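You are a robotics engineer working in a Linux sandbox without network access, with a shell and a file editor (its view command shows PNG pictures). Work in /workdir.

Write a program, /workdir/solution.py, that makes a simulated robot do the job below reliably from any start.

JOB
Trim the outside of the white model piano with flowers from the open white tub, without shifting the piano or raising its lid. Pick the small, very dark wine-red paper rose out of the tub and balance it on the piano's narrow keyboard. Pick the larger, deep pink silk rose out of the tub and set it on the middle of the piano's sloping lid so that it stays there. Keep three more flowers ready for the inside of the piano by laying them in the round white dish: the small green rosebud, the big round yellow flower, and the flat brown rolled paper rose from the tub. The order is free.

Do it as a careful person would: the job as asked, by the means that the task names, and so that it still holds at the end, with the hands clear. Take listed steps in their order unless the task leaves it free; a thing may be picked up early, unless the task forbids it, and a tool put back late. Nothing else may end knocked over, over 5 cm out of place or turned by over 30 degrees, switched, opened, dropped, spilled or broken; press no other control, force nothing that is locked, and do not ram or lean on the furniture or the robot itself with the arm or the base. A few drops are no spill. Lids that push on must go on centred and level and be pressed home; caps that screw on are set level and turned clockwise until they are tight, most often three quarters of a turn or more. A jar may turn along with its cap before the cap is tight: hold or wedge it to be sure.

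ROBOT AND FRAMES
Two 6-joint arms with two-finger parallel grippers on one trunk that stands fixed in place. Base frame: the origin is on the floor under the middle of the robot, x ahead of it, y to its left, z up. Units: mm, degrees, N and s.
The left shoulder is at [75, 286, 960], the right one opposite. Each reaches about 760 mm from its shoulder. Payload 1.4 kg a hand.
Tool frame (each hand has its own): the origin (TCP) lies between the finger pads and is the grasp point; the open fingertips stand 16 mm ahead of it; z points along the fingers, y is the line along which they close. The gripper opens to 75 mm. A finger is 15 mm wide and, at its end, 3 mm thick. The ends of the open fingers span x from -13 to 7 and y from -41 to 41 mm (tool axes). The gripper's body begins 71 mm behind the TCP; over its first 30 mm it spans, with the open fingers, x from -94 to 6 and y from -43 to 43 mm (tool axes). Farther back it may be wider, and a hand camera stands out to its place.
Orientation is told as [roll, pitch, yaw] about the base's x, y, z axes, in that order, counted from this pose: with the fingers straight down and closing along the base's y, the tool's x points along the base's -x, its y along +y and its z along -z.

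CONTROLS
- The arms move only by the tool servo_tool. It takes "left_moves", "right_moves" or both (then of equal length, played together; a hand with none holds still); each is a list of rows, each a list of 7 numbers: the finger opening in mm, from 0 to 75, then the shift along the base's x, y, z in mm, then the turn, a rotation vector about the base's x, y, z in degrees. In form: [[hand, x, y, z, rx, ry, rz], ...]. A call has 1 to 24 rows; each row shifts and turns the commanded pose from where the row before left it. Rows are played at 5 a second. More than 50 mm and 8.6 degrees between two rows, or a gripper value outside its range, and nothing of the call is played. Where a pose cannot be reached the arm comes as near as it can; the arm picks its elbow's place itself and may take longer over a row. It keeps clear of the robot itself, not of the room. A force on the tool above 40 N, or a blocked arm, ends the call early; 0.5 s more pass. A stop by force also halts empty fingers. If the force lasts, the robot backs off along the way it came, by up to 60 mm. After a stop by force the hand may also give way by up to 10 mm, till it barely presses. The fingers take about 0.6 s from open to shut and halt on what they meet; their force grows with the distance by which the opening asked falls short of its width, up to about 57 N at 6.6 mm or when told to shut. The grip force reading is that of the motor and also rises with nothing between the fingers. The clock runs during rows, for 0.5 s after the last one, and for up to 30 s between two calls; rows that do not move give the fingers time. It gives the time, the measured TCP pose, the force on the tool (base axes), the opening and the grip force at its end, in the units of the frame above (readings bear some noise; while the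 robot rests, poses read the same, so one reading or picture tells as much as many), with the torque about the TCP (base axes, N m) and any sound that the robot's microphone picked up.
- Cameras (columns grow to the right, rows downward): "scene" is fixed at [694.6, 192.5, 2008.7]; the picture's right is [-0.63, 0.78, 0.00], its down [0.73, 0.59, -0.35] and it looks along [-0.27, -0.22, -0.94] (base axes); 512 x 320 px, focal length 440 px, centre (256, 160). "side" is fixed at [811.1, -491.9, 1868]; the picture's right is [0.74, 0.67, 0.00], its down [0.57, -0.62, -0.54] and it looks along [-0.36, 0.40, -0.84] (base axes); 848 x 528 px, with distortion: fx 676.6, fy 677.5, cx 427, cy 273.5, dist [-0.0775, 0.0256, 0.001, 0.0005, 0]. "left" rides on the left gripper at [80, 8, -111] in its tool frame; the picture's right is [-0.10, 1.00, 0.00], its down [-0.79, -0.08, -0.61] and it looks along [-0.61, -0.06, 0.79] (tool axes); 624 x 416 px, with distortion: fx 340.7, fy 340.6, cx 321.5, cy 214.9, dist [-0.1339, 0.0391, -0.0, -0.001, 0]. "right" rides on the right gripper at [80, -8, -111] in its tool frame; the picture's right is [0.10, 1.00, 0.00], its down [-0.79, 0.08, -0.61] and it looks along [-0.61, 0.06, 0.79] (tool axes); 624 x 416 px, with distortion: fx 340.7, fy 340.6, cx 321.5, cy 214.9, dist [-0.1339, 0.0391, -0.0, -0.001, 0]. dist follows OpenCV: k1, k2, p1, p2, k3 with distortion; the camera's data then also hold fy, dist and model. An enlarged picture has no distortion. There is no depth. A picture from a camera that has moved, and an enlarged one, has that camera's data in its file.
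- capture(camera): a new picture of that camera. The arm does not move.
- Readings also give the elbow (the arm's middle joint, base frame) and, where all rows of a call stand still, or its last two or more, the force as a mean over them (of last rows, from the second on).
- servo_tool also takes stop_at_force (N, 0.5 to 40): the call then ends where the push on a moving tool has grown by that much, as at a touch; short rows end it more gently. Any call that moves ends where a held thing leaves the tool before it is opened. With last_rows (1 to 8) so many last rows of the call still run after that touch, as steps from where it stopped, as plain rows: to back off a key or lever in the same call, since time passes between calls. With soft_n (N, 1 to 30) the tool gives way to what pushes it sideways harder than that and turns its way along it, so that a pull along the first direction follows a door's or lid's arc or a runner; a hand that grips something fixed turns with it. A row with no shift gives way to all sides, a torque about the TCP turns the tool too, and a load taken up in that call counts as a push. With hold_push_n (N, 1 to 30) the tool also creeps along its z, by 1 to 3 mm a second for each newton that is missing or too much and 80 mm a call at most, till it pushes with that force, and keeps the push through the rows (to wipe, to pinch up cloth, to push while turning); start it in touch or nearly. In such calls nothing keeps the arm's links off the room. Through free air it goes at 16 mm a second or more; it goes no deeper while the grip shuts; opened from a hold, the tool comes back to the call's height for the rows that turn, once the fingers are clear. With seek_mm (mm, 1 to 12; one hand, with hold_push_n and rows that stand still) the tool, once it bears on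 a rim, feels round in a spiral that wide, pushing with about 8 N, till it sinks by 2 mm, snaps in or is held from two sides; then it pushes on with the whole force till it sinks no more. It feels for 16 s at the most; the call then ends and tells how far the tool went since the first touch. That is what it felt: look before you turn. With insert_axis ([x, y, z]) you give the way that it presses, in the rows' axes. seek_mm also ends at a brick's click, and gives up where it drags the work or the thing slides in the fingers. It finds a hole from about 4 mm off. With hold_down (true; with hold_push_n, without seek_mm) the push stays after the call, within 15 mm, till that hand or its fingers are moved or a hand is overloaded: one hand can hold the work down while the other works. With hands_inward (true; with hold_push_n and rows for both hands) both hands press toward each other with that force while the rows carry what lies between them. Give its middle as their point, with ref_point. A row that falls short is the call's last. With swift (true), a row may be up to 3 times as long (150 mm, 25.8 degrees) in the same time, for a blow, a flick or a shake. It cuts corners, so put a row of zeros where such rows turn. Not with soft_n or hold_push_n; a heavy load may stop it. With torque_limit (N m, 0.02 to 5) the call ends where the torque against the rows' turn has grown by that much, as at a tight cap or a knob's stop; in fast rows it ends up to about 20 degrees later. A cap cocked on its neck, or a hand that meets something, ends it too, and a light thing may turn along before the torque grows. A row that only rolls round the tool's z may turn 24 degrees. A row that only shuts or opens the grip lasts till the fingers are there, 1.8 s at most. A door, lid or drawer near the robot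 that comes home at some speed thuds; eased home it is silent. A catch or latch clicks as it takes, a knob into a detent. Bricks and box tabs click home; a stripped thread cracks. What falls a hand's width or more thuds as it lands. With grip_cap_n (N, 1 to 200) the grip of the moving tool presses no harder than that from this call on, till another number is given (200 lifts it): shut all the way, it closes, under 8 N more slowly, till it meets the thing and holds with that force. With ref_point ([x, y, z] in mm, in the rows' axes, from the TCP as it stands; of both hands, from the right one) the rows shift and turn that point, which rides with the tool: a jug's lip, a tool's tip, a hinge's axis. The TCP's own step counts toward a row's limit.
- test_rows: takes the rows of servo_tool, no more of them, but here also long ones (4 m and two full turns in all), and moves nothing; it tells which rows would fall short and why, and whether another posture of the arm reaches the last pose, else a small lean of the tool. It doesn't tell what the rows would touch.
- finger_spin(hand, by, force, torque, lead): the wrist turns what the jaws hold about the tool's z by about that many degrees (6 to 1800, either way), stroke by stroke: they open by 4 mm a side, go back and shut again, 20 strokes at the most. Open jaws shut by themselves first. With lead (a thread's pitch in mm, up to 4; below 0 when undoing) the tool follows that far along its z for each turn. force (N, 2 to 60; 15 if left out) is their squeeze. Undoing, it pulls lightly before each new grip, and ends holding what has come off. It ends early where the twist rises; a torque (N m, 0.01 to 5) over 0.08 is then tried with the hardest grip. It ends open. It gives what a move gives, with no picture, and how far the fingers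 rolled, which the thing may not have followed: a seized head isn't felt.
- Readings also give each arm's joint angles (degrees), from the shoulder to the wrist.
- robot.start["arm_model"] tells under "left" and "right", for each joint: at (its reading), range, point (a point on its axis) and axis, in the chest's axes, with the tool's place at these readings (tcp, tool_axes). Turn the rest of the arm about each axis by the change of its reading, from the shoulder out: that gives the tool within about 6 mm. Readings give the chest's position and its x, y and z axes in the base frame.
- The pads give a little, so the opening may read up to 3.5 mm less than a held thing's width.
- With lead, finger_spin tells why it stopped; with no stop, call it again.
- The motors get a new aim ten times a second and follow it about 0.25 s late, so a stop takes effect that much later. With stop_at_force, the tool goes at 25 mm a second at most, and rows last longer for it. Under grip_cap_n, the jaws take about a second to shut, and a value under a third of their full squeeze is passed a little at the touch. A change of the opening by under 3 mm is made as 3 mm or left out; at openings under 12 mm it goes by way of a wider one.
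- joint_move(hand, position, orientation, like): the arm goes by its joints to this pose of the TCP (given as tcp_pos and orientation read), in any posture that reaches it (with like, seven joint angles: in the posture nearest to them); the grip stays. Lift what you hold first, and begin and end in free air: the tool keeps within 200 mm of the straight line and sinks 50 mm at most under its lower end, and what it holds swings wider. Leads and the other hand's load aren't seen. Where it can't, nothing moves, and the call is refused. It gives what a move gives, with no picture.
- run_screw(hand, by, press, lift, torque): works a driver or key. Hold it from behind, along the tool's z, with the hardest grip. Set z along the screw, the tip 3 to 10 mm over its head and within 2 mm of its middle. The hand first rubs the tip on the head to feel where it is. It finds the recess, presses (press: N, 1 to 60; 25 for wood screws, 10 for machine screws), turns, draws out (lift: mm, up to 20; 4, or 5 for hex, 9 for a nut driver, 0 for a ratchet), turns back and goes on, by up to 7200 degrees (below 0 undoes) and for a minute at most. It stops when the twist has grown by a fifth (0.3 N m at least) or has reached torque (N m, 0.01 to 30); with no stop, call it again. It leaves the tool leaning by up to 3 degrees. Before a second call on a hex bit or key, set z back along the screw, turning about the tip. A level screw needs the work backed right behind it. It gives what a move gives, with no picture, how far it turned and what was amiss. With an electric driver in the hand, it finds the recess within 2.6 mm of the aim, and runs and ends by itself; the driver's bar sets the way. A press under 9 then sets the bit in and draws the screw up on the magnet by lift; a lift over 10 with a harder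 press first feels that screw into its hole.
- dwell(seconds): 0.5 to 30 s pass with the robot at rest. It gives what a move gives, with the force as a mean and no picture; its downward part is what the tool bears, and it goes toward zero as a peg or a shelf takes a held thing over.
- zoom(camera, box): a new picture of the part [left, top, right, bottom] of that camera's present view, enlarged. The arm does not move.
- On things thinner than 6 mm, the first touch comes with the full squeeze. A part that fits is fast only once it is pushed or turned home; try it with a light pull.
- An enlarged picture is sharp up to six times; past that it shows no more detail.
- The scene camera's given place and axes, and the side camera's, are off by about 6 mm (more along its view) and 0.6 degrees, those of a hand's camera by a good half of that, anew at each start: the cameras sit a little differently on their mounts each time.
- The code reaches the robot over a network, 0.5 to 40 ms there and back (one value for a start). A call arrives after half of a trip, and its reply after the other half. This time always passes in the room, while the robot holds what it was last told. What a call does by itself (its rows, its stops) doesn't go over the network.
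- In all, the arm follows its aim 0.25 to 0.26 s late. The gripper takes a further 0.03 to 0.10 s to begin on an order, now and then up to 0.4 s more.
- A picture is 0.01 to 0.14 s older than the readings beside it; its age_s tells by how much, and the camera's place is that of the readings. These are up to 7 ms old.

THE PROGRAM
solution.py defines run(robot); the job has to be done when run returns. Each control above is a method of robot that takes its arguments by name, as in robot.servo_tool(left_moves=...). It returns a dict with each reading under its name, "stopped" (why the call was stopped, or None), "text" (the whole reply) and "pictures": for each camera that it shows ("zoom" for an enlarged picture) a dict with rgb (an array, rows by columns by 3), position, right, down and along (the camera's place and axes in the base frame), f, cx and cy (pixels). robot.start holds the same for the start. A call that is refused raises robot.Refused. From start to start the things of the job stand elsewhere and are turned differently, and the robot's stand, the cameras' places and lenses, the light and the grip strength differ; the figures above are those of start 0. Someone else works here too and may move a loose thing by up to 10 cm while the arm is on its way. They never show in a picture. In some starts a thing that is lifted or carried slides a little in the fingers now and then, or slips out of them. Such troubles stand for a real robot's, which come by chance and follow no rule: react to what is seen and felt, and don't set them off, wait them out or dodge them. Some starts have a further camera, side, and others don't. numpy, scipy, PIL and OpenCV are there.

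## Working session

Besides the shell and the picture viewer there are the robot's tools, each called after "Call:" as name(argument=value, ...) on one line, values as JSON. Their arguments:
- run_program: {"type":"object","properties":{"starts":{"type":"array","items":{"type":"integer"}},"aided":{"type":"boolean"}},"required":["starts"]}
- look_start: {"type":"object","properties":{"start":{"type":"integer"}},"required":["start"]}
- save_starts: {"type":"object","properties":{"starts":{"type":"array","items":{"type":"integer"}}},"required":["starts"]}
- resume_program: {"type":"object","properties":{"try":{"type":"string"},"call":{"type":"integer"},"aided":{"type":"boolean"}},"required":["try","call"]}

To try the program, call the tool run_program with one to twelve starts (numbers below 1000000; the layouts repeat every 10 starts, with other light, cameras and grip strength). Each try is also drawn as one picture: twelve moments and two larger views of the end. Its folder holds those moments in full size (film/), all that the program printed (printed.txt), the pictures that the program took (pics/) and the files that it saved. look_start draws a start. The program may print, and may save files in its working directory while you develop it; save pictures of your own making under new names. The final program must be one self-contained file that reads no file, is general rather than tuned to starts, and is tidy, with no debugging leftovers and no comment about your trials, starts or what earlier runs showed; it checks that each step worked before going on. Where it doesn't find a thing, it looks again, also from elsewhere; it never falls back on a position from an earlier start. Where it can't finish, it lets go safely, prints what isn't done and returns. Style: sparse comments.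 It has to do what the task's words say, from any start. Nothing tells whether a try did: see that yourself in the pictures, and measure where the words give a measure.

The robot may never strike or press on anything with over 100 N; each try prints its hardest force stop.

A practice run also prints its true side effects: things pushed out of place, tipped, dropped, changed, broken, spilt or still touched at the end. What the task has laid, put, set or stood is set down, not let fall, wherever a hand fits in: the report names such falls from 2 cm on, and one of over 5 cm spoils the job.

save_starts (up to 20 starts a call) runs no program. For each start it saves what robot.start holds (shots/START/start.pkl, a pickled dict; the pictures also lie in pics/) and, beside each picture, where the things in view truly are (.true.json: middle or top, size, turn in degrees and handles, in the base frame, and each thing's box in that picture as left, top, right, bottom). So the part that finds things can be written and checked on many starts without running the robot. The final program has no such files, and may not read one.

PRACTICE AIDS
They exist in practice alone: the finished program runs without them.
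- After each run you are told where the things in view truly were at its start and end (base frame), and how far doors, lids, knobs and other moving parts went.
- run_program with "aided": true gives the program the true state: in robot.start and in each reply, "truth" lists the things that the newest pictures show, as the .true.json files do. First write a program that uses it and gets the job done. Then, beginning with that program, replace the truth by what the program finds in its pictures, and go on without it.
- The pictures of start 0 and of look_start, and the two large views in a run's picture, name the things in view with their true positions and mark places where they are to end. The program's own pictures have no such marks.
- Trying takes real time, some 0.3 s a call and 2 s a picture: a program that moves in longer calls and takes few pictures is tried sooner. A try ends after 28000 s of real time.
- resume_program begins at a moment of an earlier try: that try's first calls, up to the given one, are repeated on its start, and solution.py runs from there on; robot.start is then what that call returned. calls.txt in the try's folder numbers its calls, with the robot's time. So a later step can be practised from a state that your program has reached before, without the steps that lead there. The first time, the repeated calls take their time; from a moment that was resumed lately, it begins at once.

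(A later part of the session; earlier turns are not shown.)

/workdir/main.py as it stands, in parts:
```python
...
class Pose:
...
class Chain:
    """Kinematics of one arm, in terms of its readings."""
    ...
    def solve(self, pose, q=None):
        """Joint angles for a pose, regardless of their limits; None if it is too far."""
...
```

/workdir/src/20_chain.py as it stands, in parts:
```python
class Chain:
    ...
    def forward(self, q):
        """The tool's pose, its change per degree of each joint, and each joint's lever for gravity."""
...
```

```bash
cd /workdir && ls -la . src runs && cat build.sh && cat src/10_base.py src/20_chain.py
```

```text
.:
total 76580
drwxr-xr-x  9 agent agent     4096 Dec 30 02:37 .
drwxr-xr-x 22 root  root      4096 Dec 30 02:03 ..
drwxr-xr-x  2 agent agent     4096 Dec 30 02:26 __pycache__
-rw-r--r--  1 agent agent       36 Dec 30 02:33 build.sh
-rw-r--r--  1 agent agent     2401 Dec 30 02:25 calfit.py
-rw-r--r--  1 agent agent     2422 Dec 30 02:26 devlib.py
-rw-r--r--  1 agent agent     2073 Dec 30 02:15 kin.py
-rw-r--r--  1 agent agent 70267261 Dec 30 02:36 m4.pkl
-rw-r--r--  1 agent agent    14109 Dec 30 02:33 main.py
-rw-r--r--  1 agent agent     1766 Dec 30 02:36 meas.py
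-rw-r--r--  1 agent agent      789 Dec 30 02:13 mont.py
-rw-r--r--  1 agent agent     2111 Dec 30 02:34 off.py
-rw-r--r--  1 agent agent     1489 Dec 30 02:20 ortho.py
drwxr-xr-x  2 agent agent     4096 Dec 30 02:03 pics
-rw-r--r--  1 agent agent     3476 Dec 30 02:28 reg.py
drwxr-xr-x  6 agent agent     4096 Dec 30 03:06 runs
drwxr-xr-x 22 agent agent     4096 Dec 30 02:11 shots
-rw-r--r--  1 agent agent      922 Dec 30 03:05 solution.py
drwxr-xr-x  2 agent agent     4096 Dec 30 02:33 src
drwxr-xr-x  3 agent agent     4096 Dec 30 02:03 start0
-rw-r--r--  1 agent agent      693 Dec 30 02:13 summ.py
drwxr-xr-x  2 agent agent     4096 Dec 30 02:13 v
-rw-r--r--  1 agent agent  8046135 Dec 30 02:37 w.pkl

runs:
total 24
drwxr-xr-x 6 agent agent 4096 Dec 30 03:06 .
drwxr-xr-x 9 agent agent 4096 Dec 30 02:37 ..
drwxr-xr-x 4 agent agent 4096 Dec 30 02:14 002_start0
drwxr-xr-x 4 agent agent 4096 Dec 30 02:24 003_start0
drwxr-xr-x 4 agent agent 4096 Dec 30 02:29 004_start2
drwxr-xr-x 4 agent agent 4096 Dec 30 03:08 005_start3

src:
total 28
drwxr-xr-x 2 agent agent 4096 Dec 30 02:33 .
drwxr-xr-x 9 agent agent 4096 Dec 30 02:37 ..
-rw-r--r-- 1 agent agent 4802 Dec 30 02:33 10_base.py
-rw-r--r-- 1 agent agent 2110 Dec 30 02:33 20_chain.py
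-rw-r--r-- 1 agent agent 7197 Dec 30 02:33 30_calib.py
cd /workdir; cat src/*.py > main.py
"""Trims the model piano with two roses and lays three more flowers in the dish.

The hand cameras are located by matching the table's grain against a top view from the scene
camera, which corrects the arms' readings. Units are mm and degrees, in the base frame.
"""
from dataclasses import dataclass, replace

import cv2
import numpy as np
from scipy.ndimage import distance_transform_edt, map_coordinates
from scipy.optimize import least_squares
from scipy.spatial.transform import Rotation

UP = np.array([0.0, 0.0, 1.0])
FINGERS_DOWN = np.diag([-1.0, 1.0, -1.0])
HANDS = ("right", "left")


class Trouble(Exception):
    """A step did not work."""


def norm(v):
    return np.linalg.norm(v, axis=-1)


def turn(vector):
    return Rotation.from_rotvec(vector, degrees=True).as_matrix()


def turn_vector(matrix):
    return Rotation.from_matrix(matrix).as_rotvec(degrees=True)


def attitude(yaw, tilt=0.0, roll=0.0):
    """Tool axes with the fingertips swung forward by tilt, heading along yaw."""
    return turn([0, 0, yaw]) @ turn([0, -tilt, 0]) @ turn([roll, 0, 0]) @ FINGERS_DOWN


def lifted(xy, z):
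    xy = np.asarray(xy, float)[..., :2]
    return np.concatenate([xy, np.broadcast_to(z, xy.shape[:-1])[..., None]], -1)


def blur(image, sigma):
    return cv2.GaussianBlur(image, (0, 0), sigma)


@dataclass
class Pose:
    p: np.ndarray
    R: np.ndarray

    def __call__(self, points):
        return np.asarray(points, float) @ self.R.T + self.p

    def __matmul__(self, other):
        return Pose(self(other.p), self.R @ other.R)

    def local(self, points):
        return (np.asarray(points, float) - self.p) @ self.R

    def inverse(self):
        return Pose(-self.p @ self.R, self.R.T)

    def shifted(self, shift):
        return Pose(self.p + shift, self.R)

    def moved(self, step):
        return Pose(self.p + step[:3], turn(step[3:]) @ self.R)

    def step_to(self, other):
        return np.r_[other.p - self.p, turn_vector(other.R @ self.R.T)]


@dataclass
class View:
    """A picture without distortion, with the pose of its camera."""
    rgb: np.ndarray
    f: float
    centre: np.ndarray
    pose: Pose

    @staticmethod
    def of(picture):
        axes = Rotation.from_matrix(np.array([picture[k] for k in ("right", "down", "along")]).T)
        return View(picture["rgb"], picture["f"], np.array([picture["cx"], picture["cy"]]) - 0.5,
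                    Pose(np.array(picture["position"], float), axes.as_matrix()))

    @property
    def size(self):
        return np.array(self.rgb.shape[1::-1])

    def project(self, points):
        q = self.pose.local(points)
        return self.f * q[..., :2] / np.maximum(q[..., 2:], 1.0) + self.centre

    def sees(self, points, margin=0):
        uv = self.project(points)
        return ((uv >= margin) & (uv <= self.size - 1 - margin)).all(-1)

    def rays(self, uv):
        return lifted((np.asarray(uv) - self.centre) / self.f, 1.0) @ self.pose.R.T

    def hit(self, uv, z):
        rays = self.rays(uv)
        return self.pose.p + rays * ((z - self.pose.p[2]) / np.minimum(rays[..., 2:], -1e-3))

    def scale(self, point):
        """Pixels per mm at a point."""
        return self.f / self.pose.local(point)[..., 2]

    def top_view(self, grid, z, image=None):
        """The picture laid on the level z, and where that is valid."""
        image = self.rgb if image is None else image
        lens = np.array([[self.f, 0, self.centre[0]], [0, self.f, self.centre[1]], [0, 0, 1]])
        plane = np.c_[[0, grid.cell, 0], [grid.cell, 0, 0], lifted(grid.origin, z) - self.pose.p]
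        warp = lens @ self.pose.R.T @ plane
        how = dict(dsize=grid.shape[::-1], flags=cv2.INTER_LINEAR | cv2.WARP_INVERSE_MAP)
        valid = cv2.warpPerspective(np.full(image.shape[:2], 255, np.uint8), warp, **how) == 255
        rows, cols = np.ogrid[:grid.shape[0], :grid.shape[1]]
        valid &= warp[2, 0] * cols + warp[2, 1] * rows + warp[2, 2] > 0
        return cv2.warpPerspective(image, warp, **how), valid


@dataclass
class Grid:
    """A raster on a level: rows run along x, columns along y."""
    origin: np.ndarray
    shape: tuple
    cell: float

    @staticmethod
    def over(low, high, cell):
        low = np.asarray(low, float)
        return Grid(low, tuple(int(n) for n in np.ceil((high - low) / cell)), cell)

    def index(self, points):
        return (np.asarray(points)[..., :2] - self.origin) / self.cell

    def point(self, index):
        return self.origin + np.asarray(index) * self.cell

    def points(self):
        return self.point(np.moveaxis(np.indices(self.shape), 0, -1))

    def fill(self, outline):
        mask = np.zeros(self.shape, np.uint8)
        cv2.fillPoly(mask, [np.int32(self.index(outline)[:, ::-1] * 16)], 1, shift=4)
        return mask


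class Chain:
    """Kinematics of one arm, in terms of its readings."""
    JOINTS = [0, 1, 3, 4, 5, 6]

    def __init__(self, start, hand):
        model = {k: np.array(v) for k, v in start["arm_model"][hand].items()}
        chest = Pose(np.array(start["chest position"]), np.array(start["chest axes"]).T)
        self.rest, self.limits = model["at"][self.JOINTS], model["range"][self.JOINTS]
        self.points = chest(model["point"][self.JOINTS])
        axes = model["axis"][self.JOINTS] @ chest.R.T
        self.axes = axes / norm(axes)[:, None]
        self.tool = chest @ Pose(model["tcp"], Rotation.from_matrix(model["tool_axes"].T).as_matrix())

    def forward(self, q):
        """The tool's pose, its change per degree of each joint, and each joint's lever for gravity."""
        shift, rotation, axes, points = np.zeros(3), np.eye(3), [], []
        for axis, point, step in zip(self.axes, self.points, turn(self.axes * (q - self.rest)[:, None])):
            axes.append(rotation @ axis)
            points.append(rotation @ point + shift)
            rotation = rotation @ step
            shift = points[-1] - rotation @ point
        tool, axes, points = Pose(shift, rotation) @ self.tool, np.array(axes), np.array(points)
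        jacobian = np.vstack([np.radians(np.cross(axes, tool.p - points)).T, axes.T])
        return tool, jacobian, np.cross(axes, points[-1] - points)[:, 2] / 300

    def solve(self, pose, q=None):
        """Joint angles for a pose, regardless of their limits; None if it is too far."""
        q = np.array(self.rest if q is None else q, float)
        for _ in range(25):
            tool, jacobian, _ = self.forward(q)
            miss = tool.step_to(pose)
            if norm(miss) < 0.02:
                return q
            step = np.linalg.solve(jacobian.T @ jacobian + 1e-4 * np.eye(6), jacobian.T @ miss)
            q += step * min(1.0, 25 / np.abs(step).max())
            q[2] = max(q[2], 0.0)
        return None

    def leeway(self, q):
        return -np.inf if q is None else min((q - self.limits[:, 0]).min(), (self.limits[:, 1] - q).min())
```

```bash
cd /workdir && cat src/30_calib.py off.py devlib.py solution.py
```

```text
def grain(image, valid):
    """The fine pattern of a top view, freed from light and shade."""
    weight = valid.astype(np.float32)
    level = np.log(image.astype(np.float32).mean(2) + 8) * weight
    fine, coarse = (blur(level, s) / (blur(weight, s) + 1e-6) for s in (1.0, 3.3))
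    detail = (fine - coarse) * weight
    return detail / (np.sqrt(blur(detail ** 2, 4)) + 0.003)


class TableMap:
    """The table's grain as the scene camera shows it."""
    PATCH = 16

    def __init__(self, views, grid, z):
        self.grid, self.z, self.view = grid, z, views[0]
        total, count = np.zeros((2, *grid.shape), np.float32)
        for view in views:
            w, h = view.size
            window, part = self.window(view.hit([[0, 0], [w, 0], [0, h], [w, h]], z))
            if min(part.shape) > 8:
                image, valid = view.top_view(part, z)
                total[window] += grain(image, valid)
                count[window] += valid
        self.grain = total / np.maximum(count, 1)

    def window(self, points, margin=0):
        index = self.grid.index(points)
        low = np.clip(np.floor(index.min(0)) - margin, 0, self.grid.shape).astype(int)
        high = np.clip(np.ceil(index.max(0)) + margin, 0, self.grid.shape).astype(int)
        return np.s_[low[0]:high[0], low[1]:high[1]], Grid(self.grid.point(low), tuple(high - low), self.grid.cell)

    def match(self, view, search):
        """Pixels of a view and the scene camera's pixels of the same spots on the table."""
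        half, reach = self.PATCH, int(search / self.grid.cell)
        spots = view.hit(np.mgrid[0.04:0.97:22j, 0.05:0.8:13j].reshape(2, -1).T * view.size, self.z)
        index = np.unique(np.round(self.grid.index(spots[footprint(view, spots) < 2.8]) / 12) * 12, axis=0)
        index = index[((index > half + reach) & (index < np.array(self.grid.shape) - half - reach)).all(1)]
        if len(index) < 10:
            return None
        window, part = self.window(self.grid.point(index), half + 2)
        image, valid = view.top_view(part, self.z)
        pattern, pairs = grain(image, valid), []
        for i, j in index.astype(int):
            a, b = i - window[0].start, j - window[1].start
            patch = np.s_[a - half:a + half, b - half:b + half]
            if not valid[patch].all():
                continue
            around = self.grain[i - half - reach:i + half + reach, j - half - reach:j + half + reach]
            score = cv2.matchTemplate(around, pattern[patch], cv2.TM_CCOEFF_NORMED)
            _, best, _, (v, u) = cv2.minMaxLoc(score)
            if best > 0.42 and 0 < min(u, v) and max(u, v) < 2 * reach:
                fine = peak_offset(*score[u - 1:u + 2, v]), peak_offset(*score[u, v - 1:v + 2])
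                pairs.append([[i, j], [i + u - reach + fine[0], j + v - reach + fine[1]]])
        if len(pairs) < 10:
            return None
        seen, mapped = np.moveaxis(self.grid.point(pairs), 1, 0)
        _, agree = cv2.findHomography(seen, mapped, cv2.RANSAC, 0.5 + search / 50)
        agree = np.zeros(len(seen), bool) if agree is None else agree.ravel() > 0
        if agree.sum() < 10:
            return None
        return view.project(lifted(seen[agree], self.z)), self.view.project(lifted(mapped[agree], self.z))


def footprint(view, points):
    """Length on the table that one pixel covers at these points."""
    return norm(points - view.pose.p) ** 2 / np.abs(view.pose.p[2] - points[..., 2]) / view.f


def peak_offset(before, peak, after):
    return 0.5 * (before - after) / np.minimum(before - 2 * peak + after, -1e-9)


class Calibration:
    """Kalman filter for the scene camera's error, the table's height and the errors of the arms.

    An arm's share: joint offsets, sag, its base's pose, the camera's twist, and passing play.
    """
    ROOM = np.array([7, 7, 10, 0.6, 0.6, 0.6, 40])
    ARM = np.array([0.4, 0.5, 0.5, 2.5, 2.5, 2.5, 0.4, 0.4, 1.2, 1.5, 1.5, 1.5, 0.2, 0.2,
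                    0.35, 0.35, 0.35, 0.8, 0.8, 0.5, 0.12, 0.12, 0.15])

    def __init__(self, table):
        self.state = np.zeros(7 + 2 * len(self.ARM))
        self.cover = np.diag(np.r_[self.ROOM, self.ARM, self.ARM] ** 2)
        self.guess, self.last, self.free = table, {}, np.arange(7)

    @property
    def table(self):
        return self.guess + self.state[6]

    def share(self, hand):
        return 7 + len(self.ARM) * HANDS.index(hand) + np.arange(len(self.ARM))

    def fading(self, hand, tool):
        step = self.last.get(hand, tool).step_to(tool)
        return np.exp(-(norm(step[:3]) + 3 * norm(step[3:])) / 150)

    def effects(self, chain, q):
        tool, jacobian, lever = chain.forward(q)
        base_tilt = np.vstack([np.radians(np.cross(np.eye(3)[:2], tool.p - chain.points[0])).T, np.eye(3, 2)])
        return np.hstack([jacobian, (jacobian * lever)[:, 1:4], np.eye(6, 3), base_tilt,
                          np.vstack([np.zeros((3, 3)), tool.R]), np.eye(6)])

    def error(self, hand, chain, q, tool):
        """The step from the tool's read pose to its true one."""
        share = self.state[self.share(hand)]
        share[-6:] *= self.fading(hand, tool)
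        return self.effects(chain, q) @ share

    def scene(self, view):
        return replace(view, pose=view.pose.moved(self.state[:6]))

    def update(self, hand, chain, q, tool, view, scene_view, pixels, scene_pixels):
        """Takes in matched pixels; the view's pose is that of its camera in the tool's frame."""
        play, keep = self.share(hand)[-6:], np.ones(len(self.state))
        keep[play] = self.fading(hand, tool)
        state, cover = self.state * keep, self.cover * np.outer(keep, keep)
        cover[play, play] += (1 - keep[play] ** 2 + 0.05) * self.ARM[-6:] ** 2
        link = np.zeros((13, len(state)))
        link[:6, self.share(hand)], link[6 + self.free, self.free] = self.effects(chain, q), 1
        link = link[:6 + len(self.free)]
        prior, spread = link @ state, link @ cover @ link.T
        whiten = np.linalg.inv(np.linalg.cholesky(spread))

        def misses(x):
            room = np.r_[x[6:], state[len(self.free):7]]
            seen = replace(view, pose=tool.moved(x[:6]) @ view.pose)
            spots = seen.hit(pixels, self.guess + room[6])
            mapped = replace(scene_view, pose=scene_view.pose.moved(room[:6])).hit(scene_pixels, self.guess + room[6])
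            noise = 0.15 + 0.2 * footprint(seen, spots)
            return np.r_[whiten @ (x - prior), ((spots - mapped)[:, :2] / noise[:, None]).ravel()]

        fit = least_squares(misses, prior, method="lm")
        if np.sqrt(np.mean(fit.fun[len(prior):] ** 2)) > 1.5 or norm(fit.fun[:len(prior)]) > 9:
            return False
        gain = cover @ link.T @ np.linalg.inv(spread)
        self.state = state + gain @ (fit.x - prior)
        self.cover = cover - gain @ (spread - np.linalg.inv(fit.jac.T @ fit.jac)) @ gain.T
        self.last[hand] = tool
        return True

    def fix_room(self):
        """From here on the scene camera and the table define the frame."""
        room = self.cover[:, :7]
        self.cover = self.cover - room @ np.linalg.solve(room[:7], room.T)
        self.free = np.arange(0)


import numpy as np;np.set_printoptions(suppress=True,linewidth=160)
import pickle,sys,time,copy
from main import *
from devlib import pose as rpose
def undist(p):
    if 'dist' not in p: return View.of(p)
    K=np.array([[p['f'],0,p['cx']-.5],[0,p['fy'],p['cy']-.5],[0,0,1]]);K2=K.copy();K2[0,0]=K2[1,1]=p['f']*.92
    q=dict(p);q['rgb']=cv2.undistort(p['rgb'],K,np.array(p['dist']),None,K2);q['f']=K2[0,0]
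    return View.of(q)
def calib(run,verbose=True,stop=None):
    D=pickle.load(open(run+'/log.pkl','rb'));L=D['log']
    tiles=[View.of(e['pic']) for e in L if e['tag']=='map' and e['box']]
    t=time.time();M=TableMap(tiles,Grid.over([150,-350],np.array([900,500]),.6),760.)
    C=Calibration(760.);ch={h:Chain(D['start'],h) for h in HANDS};views={}
    for rep in range(2):
      for i,e in enumerate(L[:stop]):
        h=e['cam']
        if h not in HANDS: continue
        tool=Pose(*rpose(e['r'],h));q=np.array(e['r'][h+'_joint angles'])[Chain.JOINTS]
        v=undist(e['pic']);v=replace(v,pose=tool.inverse()@v.pose)
        now=lambda:replace(v,pose=tool.moved(C.error(h,ch[h],q,tool))@v.pose)
        if e['tag']=='cal':
            t=time.time();before=now().pose;saved=copy.deepcopy(C);ok=False;guess=now()
            for s in ((40,4) if h not in C.last else (10,3)):
                if not rep: M=TableMap([C.scene(t) for t in tiles],M.grid,C.table)
                m=M.match(guess,s)
                if m is None: break
                C=copy.deepcopy(saved);ok=C.update(h,ch[h],q,tool,v,tiles[0],*m);guess=now()
            if verbose: print(i,h,ok,0 if m is None else len(m[0]),'innov',np.round(before.step_to(now().pose),2),'room',np.round(C.state[:7],2),round(time.time()-t,2))
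        views[i]=now()
      if not rep:
        print('room',np.round(C.state[:7],2),np.round(np.sqrt(np.diag(C.cover))[:7],2))
        C.fix_room();M=TableMap([C.scene(t) for t in tiles],M.grid,C.table)
        if verbose==1: verbose=0
    for i,e in enumerate(L):
        if e['cam']=='scene': views[i]=C.scene(View.of(e['pic']))
    return D,L,M,C,views
if __name__=='__main__':
    calib(sys.argv[1],2)
import numpy as np, pickle, time
from scipy.spatial.transform import Rotation as Rot
from kin import *
def pose(r,h):
    return np.array(r[h+'_tcp_pos'],float), Rot.from_euler('xyz',r[h+'_orientation'],degrees=True).as_matrix()@R0
class Dev:
    def __init__(s,robot):
        s.robot=robot; s.r=robot.start; s.log=[]
        s.cmd={h:pose(s.r,h) for h in ('left','right')}
        s.op={h:75 for h in s.cmd}
        s.arm={h:Arm(s.r,h) for h in s.cmd}
    def go(s,h,p,R,op=None,step=30,still=2,**kw):
        if op is not None: s.op[h]=op
        op=s.op[h]
        p0,Rc=s.cmd[h]
        d=np.array(p)-p0; w=Rot.from_matrix(R@Rc.T).as_rotvec(degrees=True)
        n=int(max(1,np.ceil(np.linalg.norm(d)/step),np.ceil(np.linalg.norm(w)/7)))
        rows=[[op,*(d/n),*(w/n)]]*n+[[op,0,0,0,0,0,0]]*still
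        while rows:
            s.r=r=s.robot.servo_tool(**{h+'_moves':[list(map(float,x)) for x in rows[:24]]},**kw); rows=rows[24:]
        s.cmd[h]=(np.array(p,float),R)
        a,B=pose(r,h)
        extra=[k for k in r if 'reach' in k]
        print('go',h,np.round(p),'err',np.round(a-p,1),np.round(Rot.from_matrix(B@R.T).as_rotvec(degrees=True),1),'F',r[h+'_ft_force'],'op',r[h+'_opening'],r[h+'_gripper_force'],r['stopped'],[r[k] for k in extra])
        return r
    def shot(s,c,box=None,tag=None):
        z=s.robot.zoom(camera=c,box=box) if box else s.robot.capture(camera=c)
        p=z['pictures']['zoom' if box else c]
        s.log.append(dict(cam=c,box=box,pic=p,tag=tag,r={k:v for k,v in s.r.items() if k not in('pictures','text')},cmd=dict(s.cmd),truth=z.get('truth')))
        return p
    def save(s): pickle.dump(dict(start=s.robot.start,log=s.log),open('log.pkl','wb'))
def project(c,P):
    d=np.asarray(P,float)-c['position']; z=d@c['along']
    return np.stack([c['f']*(d@c['right'])/z+c['cx'],c['f']*(d@c['down'])/z+c['cy']],-1)
def boxat(c,P,half):
    u,v=project(c,P);H,W=c['rgb'].shape[:2]
    h=half*c['f']/np.linalg.norm(c['position']-np.array(P));a=W/H
    b=[int(max(0,u-a*h)),int(max(0,v-h)),int(min(W,u+a*h)),int(min(H,v+h))]
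    return b if b[2]-b[0]>20 and b[3]-b[1]>20 else None
def mapshots(D):
    D.go('left',[230,450,1000],ori(30,0)); D.go('right',[200,-450,1000],ori(-30,0))
    sc=D.shot('scene',tag='map')
    for x in (300,450,600,750):
        for y in (-130,20,170,320):
            b=boxat(sc,[x,y,760],105)
            if b: D.shot('scene',b,tag='map')
    return sc
import sys; sys.path.insert(0,'/workdir')
from devlib import *
def run(robot):
    D=Dev(robot); rng=np.random.default_rng(1); rec=[]
    D.go('left',[230,450,1000],ori(30,0))
    def go(p,R,**k):
        r=D.go('right',p,R,**k); rec.append((np.array(p,float),R,pose(r,'right'),r['right_joint angles'],r['right_ft_force']))
    for P,R in (([450,10,930],ori(30,35)),([570,-90,880],ori(0,33)),([340,-60,860],ori(10,15))):
        P=np.array(P,float);go(P,R)
        for k in range(14): P=P+[0,0,-2]; go(P,R,still=0)
        for k in range(14): P=P+[0,0,2]; go(P,R,still=0)
        for k in range(8): P=P+[1.5,0,0]; go(P,R,still=0)
        for k in range(8): P=P+[-1.5,0,0]; go(P,R,still=0)
        for k in range(25): go(P+rng.uniform(-14,14,3),rv(rng.normal(0,.7,3))@R,still=0,step=6)
        r=robot.dwell(seconds=3);print('dwell',r['right_tcp_pos'],rec[-1][2][0])
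    pickle.dump((robot.start,rec),open('rec.pkl','wb'))
```

View /workdir/start0/pics/000_side.png

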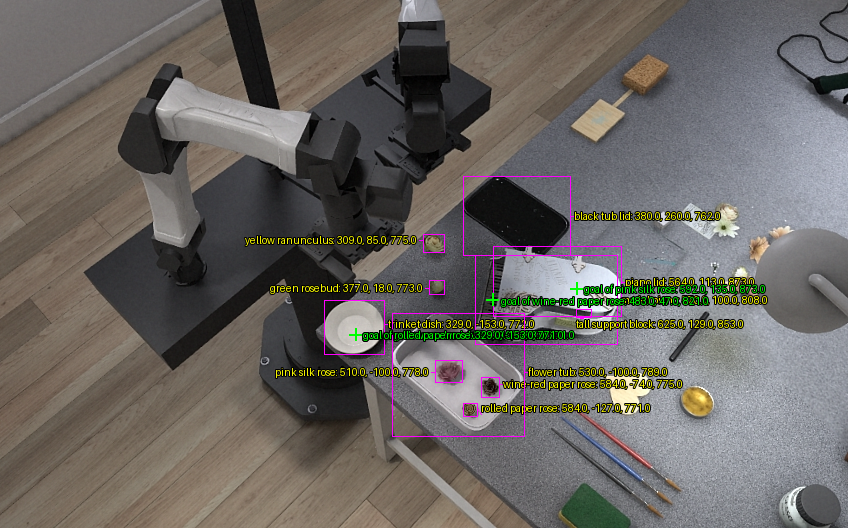

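```bash
cd /workdir && ls v runs/004_start2 runs/005_start3 shots/3 shots/3/pics && cat meas.py mont.py && cat shots/0/pics/000_side.true.json | head -c 5000
```

```text
runs/004_start2:
calls.txt
film
film.png
log.pkl
pics
printed.txt
reg.pkl
solution.py

runs/005_start3:
calls.txt
film
film.png
pics
printed.txt
rec.pkl
solution.py

shots/3:
pics
start.pkl

shots/3/pics:
000_left.json
000_left.png
000_left.true.json
000_right.json
000_right.png
000_right.true.json
000_scene.json
000_scene.png
000_scene.true.json
000_side.json
000_side.png
000_side.true.json

v:
a.png
b.png
from off import *
import os
if not os.path.exists('m4.pkl'):
    D,L,M,C,V=calib('runs/004_start2',0)
    # side camera
    for i,e in enumerate(L):
        if e['cam']=='side' and e['box']: V[i]=View.of(e['pic'])
    v=V[21];x=np.zeros(6)
    for s in (30,4,3):
        P=[];U=[]
        for i in (19,21,23):
            g=replace(V[i],pose=V[i].pose.moved(x));m=M.match(g,s)
            if m is not None: U.append((V[i],m[0],M.view.hit(m[1],M.z)))
        x=least_squares(lambda x:np.concatenate([(replace(v,pose=v.pose.moved(x)).hit(u,M.z)-p)[:,:2].ravel() for v,u,p in U]),x).x
    print('side',x)
    for i,e in enumerate(L):
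        if e['cam']=='side' and e['box']: V[i]=replace(V[i],pose=V[i].pose.moved(x))
    pickle.dump((L,V,C.table,C,D['start']),open('m4.pkl','wb'))
L,V,TZ,C,ST=pickle.load(open('m4.pkl','rb'))
def plane(v,O,ex,ey,xr,yr,k=6,grid=10,gam=.6):
    xs=np.arange(xr[0],xr[1],1/k);ys=np.arange(yr[0],yr[1],1/k)
    X,Y=np.meshgrid(xs,ys);uv=v.project(O+X[...,None]*ex+Y[...,None]*ey).astype('f4')
    im=cv2.remap(v.rgb,uv[...,0],uv[...,1],cv2.INTER_CUBIC)
    im=(255*(im[...,::-1]/255.)**gam).astype('u1').copy()
    if grid:
        for x in range(int(np.ceil(xr[0]/grid))*grid,xr[1],grid):
            for y in range(int(np.ceil(yr[0]/grid))*grid,yr[1],grid): cv2.drawMarker(im,(int((x-xr[0])*k),int((y-yr[0])*k)),(0,0,255),cv2.MARKER_CROSS,5 if x and y else 11)
    return im
def tri(obs):
    A=np.zeros((3,3));b=np.zeros(3)
    for i,uv in obs:
        d=V[i].rays(np.array(uv,float));d/=norm(d);Pm=np.eye(3)-np.outer(d,d);A+=Pm;b+=Pm@V[i].pose.p
    P=np.linalg.solve(A,b)
    return P,[np.round(norm(V[i].project(P)-uv),1) for i,uv in obs]
PR=turn([0,0,-60.25]);PO=np.array([481.,49,TZ])+turn([0,0,-60])@[1.35,5.3,0]
PI=Pose(PO,PR)
import cv2,sys,numpy as np
def mont(files,out,cols,scale=1.0,labels=None):
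    ims=[cv2.imread(f) if isinstance(f,str) else f for f in files]
    ims=[cv2.resize(i,None,fx=scale,fy=scale,interpolation=cv2.INTER_AREA if scale<1 else cv2.INTER_CUBIC) for i in ims]
    h=max(i.shape[0] for i in ims);w=max(i.shape[1] for i in ims)
    rows=(len(ims)+cols-1)//cols
    M=np.zeros((rows*h,cols*w,3),np.uint8)
    for k,i in enumerate(ims):
        r,c=divmod(k,cols)
        M[r*h:r*h+i.shape[0],c*w:c*w+i.shape[1]]=i
        lab=labels[k] if labels else (files[k][-28:] if isinstance(files[k],str) else str(k))
        cv2.putText(M,lab,(c*w+3,r*h+12),0,0.4,(0,255,255),1)
    cv2.imwrite(out,M)
if __name__=='__main__':
    mont(sys.argv[4:],sys.argv[1],int(sys.argv[2]),float(sys.argv[3]))
{"time_s": 0.0, "things": [{"name": "wine-red paper rose", "centre": [584.0, -74.0, 775.0], "size": [27.0, 33.0, 23.0], "yaw": -90.0, "tilt": 0, "foot_top_z": [763.0, 786.0], "box": [481, 377, 499, 397]}, {"name": "piano keyboard", "top": [483.0, 47.0, 821.0], "size": [140.0, 26.0], "yaw": -60.0}, {"name": "pink silk rose", "centre": [510.0, -100.0, 778.0], "size": [46.0, 40.0, 30.0], "yaw": -90.0, "tilt": 0, "foot_top_z": [763.0, 793.0], "box": [435, 360, 462, 382]}, {"name": "piano lid top", "top": [592.0, 135.0, 873.0], "size": [80.0, 70.0], "yaw": -60.0}, {"name": "green rosebud", "centre": [377.0, 18.0, 773.0], "size": [25.0, 27.0, 26.0], "yaw": -36.0, "tilt": 0, "foot_top_z": [760.0, 786.0], "box": [429, 280, 444, 294]}, {"name": "trinket dish", "centre": [329.0, -153.0, 772.0], "size": [110.0, 110.0, 24.0], "yaw": -173.0, "tilt": 0, "foot_top_z": [760.0, 784.0], "box": [324, 300, 384, 354]}, {"name": "yellow ranunculus", "centre": [309.0, 85.0, 775.0], "size": [44.0, 42.0, 29.0], "yaw": -179.0, "tilt": 0, "foot_top_z": [760.0, 789.0], "box": [423, 234, 444, 252]},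 {"name": "rolled paper rose", "centre": [584.0, -127.0, 771.0], "size": [25.0, 24.0, 15.0], "yaw": -90.0, "tilt": 0, "foot_top_z": [763.0, 778.0], "box": [463, 403, 477, 416]}, {"name": "tall support block", "centre": [520.0, 68.0, 853.0], "size": [28.0, 23.0, 36.0], "yaw": -60.0, "tilt": 0, "foot_top_z": [835.0, 871.0]}, {"name": "flower tub", "centre": [530.0, -100.0, 789.0], "size": [130.0, 203.0, 58.0], "yaw": -90.0, "tilt": 0, "foot_top_z": [760.0, 818.0], "box": [392, 313, 524, 436]}, {"name": "black tub lid", "centre": [380.0, 260.0, 762.0], "size": [134.0, 207.0, 4.0], "yaw": -90.0, "tilt": 0, "foot_top_z": [760.0, 763.0], "box": [463, 176, 570, 255]}, {"name": "piano lid", "centre": [564.0, 113.0, 873.0], "handles": [[548.0, 10.0, 889.0]], "moves": "turns", "axis": [-0.87, -0.5, 0.0], "pivot": [562.0, 186.0, 857.0], "now": 11.9, "shut_open": [12.0, 96.0], "box": [493, 246, 621, 316]}, {"name": "model piano", "centre": [570.0, 100.0, 808.0], "size": [155.0, 235.0, 97.0], "yaw": -60.0, "tilt": 0, "foot_top_z": [760.0, 857.0], "box": [475, 255, 617, 344]}, {"name": "tall support block", "centre": [625.0, 129.0, 853.0], "size": [28.0, 23.0, 36.0], "yaw": -60.0, "tilt": 0, "foot_top_z": [835.0, 871.0], "box": [576, 309, 591, 317]}]}
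```

```bash
cd /workdir && sh build.sh && cat > fr.py <<'E'
import numpy as np;np.set_printoptions(suppress=True,linewidth=160,precision=2)
import pickle
from main import *
st,rec=pickle.load(open('runs/005_start3/rec.pkl','rb'))
ch=Chain(st,'right')
Q=[];Cq=[];E=[]
for p,R,(mp,mR),q,F in rec:
    q=np.array(q)[Chain.JOINTS]
    qa=ch.solve(Pose(mp,mR),q); qc=ch.solve(Pose(p,R),q)
    Q.append(qa);Cq.append(qc);E.append(qa-q)
Q=np.array(Q);Cq=np.array(Cq);E=np.array(E)
print(E.mean(0),E.std(0))
if __name__=='__main__':
    import cv2
    W=1500;H=150
    im=np.full((6*H,W,3),255,np.uint8)
    for j in range(6):
        for s in range(3):
            sl=slice(70*s,70*s+70);m=Cq[sl,j].mean()
            for A,c in((Cq,(255,0,0)),(Q,(0,0,255))):
                pts=np.c_[500*s+np.arange(70)*7,H*j+H/2-(A[sl,j]-m)*14].astype(np.int32)
                cv2.polylines(im,[pts],False,c,1)
                for p in pts: cv2.circle(im,tuple(int(x) for x in p),1,c,-1)
    cv2.imwrite('v/a.png',im)
E
python fr.py
```

```text
[ 0.02  0.06 -0.07  0.01  0.   -0.  ] [0.04 0.05 0.07 0.07 0.04 0.04]
```

View /workdir/v/a.png

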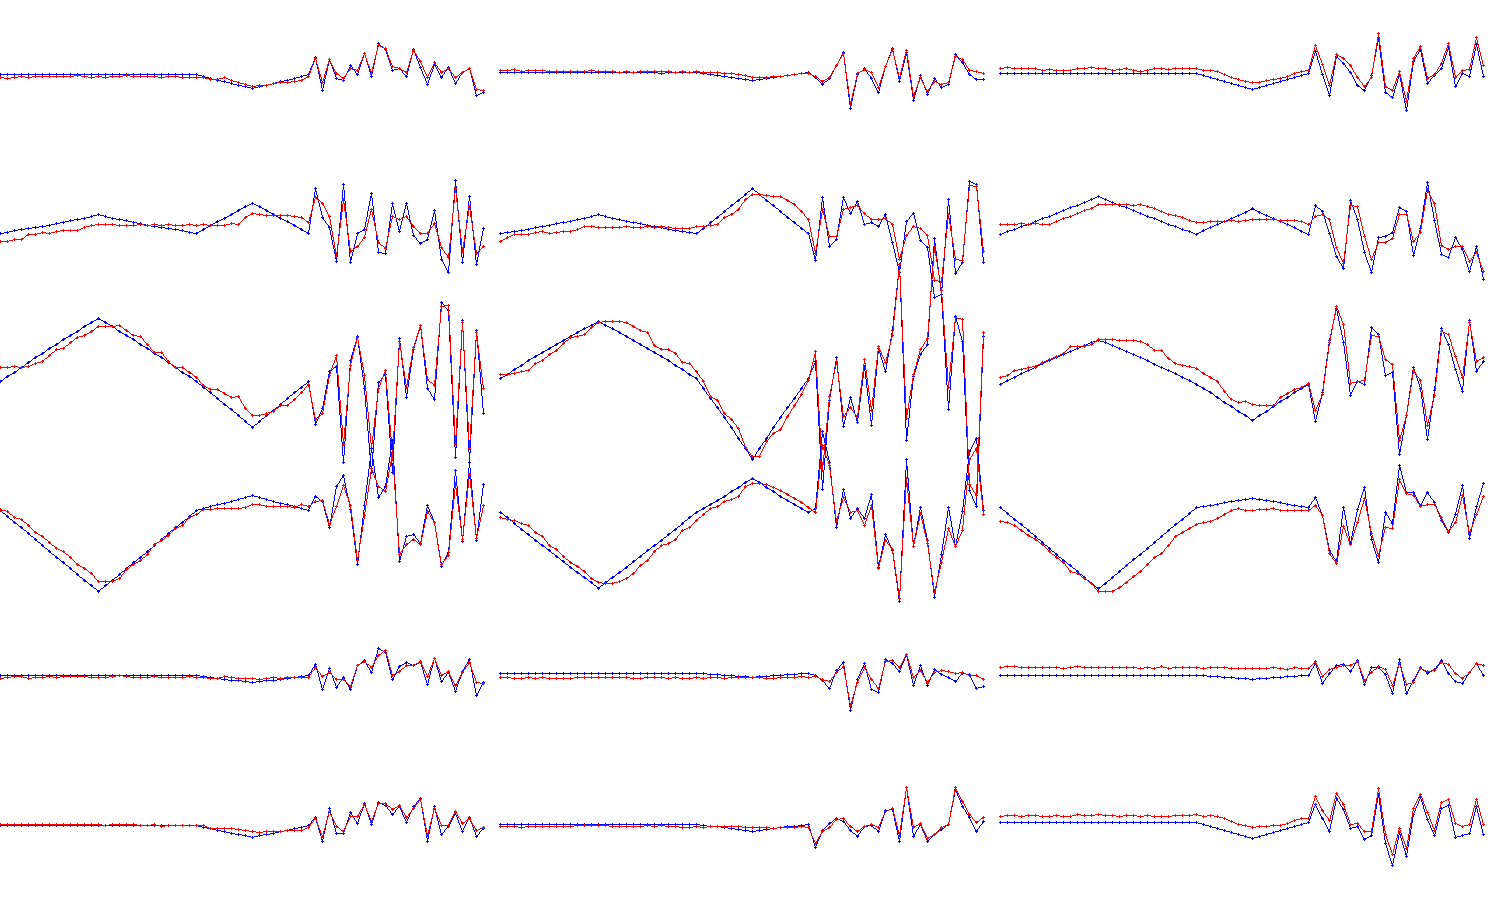

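```bash
cd /workdir && cat > fr2.py <<'E'
from fr import *
for s in range(3):
    print('posture',s,Q[70*s])
    for j in range(6):
        q=Q[70*s:70*s+70,j];c=Cq[70*s:70*s+70,j]
        f=lambda x:np.clip(q[:-1],c[1:]+x[0]-x[1],c[1:]+x[0]+x[1])-q[1:]
        r=least_squares(f,[0,.3]); print(j,r.x,'rms',r.fun.std().round(2),'slow',r.fun[:44].std().round(2),'rand',r.fun[44:].std().round(2),'max',np.abs(r.fun).max().round(2))
    # tip residual
    P=np.zeros((69,6))
    for j in range(6):
        q=Q[70*s:70*s+70,j];c=Cq[70*s:70*s+70,j]
        f=lambda x:np.clip(q[:-1],c[1:]+x[0]-x[1],c[1:]+x[0]+x[1])-q[1:]
        P[:,j]=least_squares(f,[0,.3]).fun
    J=ch.forward(Q[70*s])[1]; T=P@J.T; print('tip rms',T.std(0),'max',np.abs(T).max(0)); print(J[:3])
import cv2
im=np.full((900,1500,3),255,np.uint8)
for s in range(3):
  for j in range(6):
    q=Q[70*s:70*s+70,j];c=Cq[70*s:70*s+70,j]
    x=c[1:]-q[:-1];y=(c-q)[1:]
    o=np.array([250+500*s,75+150*j]);cv2.line(im,(o[0]-240,o[1]),(o[0]+240,o[1]),(200,200,200));cv2.line(im,(o[0],o[1]-70),(o[0],o[1]+70),(200,200,200))
    for k,(a,b) in enumerate(zip(x,y)): cv2.circle(im,(int(o[0]+a*50),int(o[1]-b*50)),2,(0,0,255) if k<44 else (255,0,0),-1)
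cv2.imwrite('v/a.png',im)
E
python fr2.py
```

```text
[ 0.02  0.06 -0.07  0.01  0.   -0.  ] [0.04 0.05 0.07 0.07 0.04 0.04]
posture 0 [39.42 28.5  84.42 32.94 95.28  8.02]
0 [0.09 0.21] rms 0.09 slow 0.05 rand 0.12 max 0.28
1 [-0.06  0.81] rms 0.15 slow 0.09 rand 0.21 max 0.47
2 [0.38 0.66] rms 0.31 slow 0.21 rand 0.37 max 1.05
3 [-0.23  0.73] rms 0.28 slow 0.21 rand 0.34 max 0.68
4 [0.19 0.33] rms 0.12 slow 0.05 rand 0.18 max 0.39
5 [0.15 0.25] rms 0.08 slow 0.05 rand 0.12 max 0.28
tip rms [0.8  0.9  1.38 0.17 0.19 0.1 ] max [2.7  2.91 4.18 0.71 0.69 0.35]
[[-5.35 -0.42 -3.55 -3.01  1.77 -0.38]
 [ 6.76 -0.35 -2.92 -2.47 -2.3   0.67]
 [ 0.   -8.27 -6.07 -1.73  0.13  0.  ]]
posture 1 [ 24.93  46.96  63.7   38.24 102.84  20.98]
0 [0.14 0.17] rms 0.07 slow 0.03 rand 0.11 max 0.26
1 [0.15 0.83] rms 0.17 slow 0.11 rand 0.21 max 0.48
2 [0.26 0.47] rms 0.38 slow 0.25 rand 0.45 max 0.92
3 [-0.21  0.46] rms 0.28 slow 0.15 rand 0.33 max 0.8
4 [0.09 0.4 ] rms 0.11 slow 0.04 rand 0.16 max 0.41
5 [0.14 0.24] rms 0.1 slow 0.04 rand 0.14 max 0.32
tip rms [0.77 0.71 1.29 0.09 0.17 0.12] max [2.63 3.01 3.07 0.29 0.63 0.3 ]
[[-3.72 -1.21 -4.06 -3.58  1.04 -0.01]
 [ 8.9  -0.56 -1.89 -1.67 -2.7   0.77]
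 [ 0.   -9.29 -5.92 -1.55  0.32  0.01]]
posture 2 [ 40.99  23.04 105.22  38.85  98.12  30.21]
0 [0.37 0.14] rms 0.11 slow 0.07 rand 0.15 max 0.38
1 [0.12 0.67] rms 0.13 slow 0.05 rand 0.2 max 0.41
2 [0.47 0.48] rms 0.19 slow 0.16 rand 0.2 max 0.56
3 [-0.55  0.48] rms 0.19 slow 0.13 rand 0.23 max 0.57
4 [0.27 0.34] rms 0.11 slow 0.06 rand 0.16 max 0.38
5 [0.53 0.15] rms 0.11 slow 0.07 rand 0.15 max 0.34
tip rms [0.8  0.66 0.84 0.12 0.16 0.11] max [1.93 1.8  2.86 0.52 0.71 0.32]
[[-4.21 -1.39 -4.59 -3.22  1.92 -0.13]
 [ 4.89 -1.21 -3.99 -2.8  -2.21  0.76]
 [ 0.   -6.11 -4.3  -0.3   0.03 -0.01]]
```

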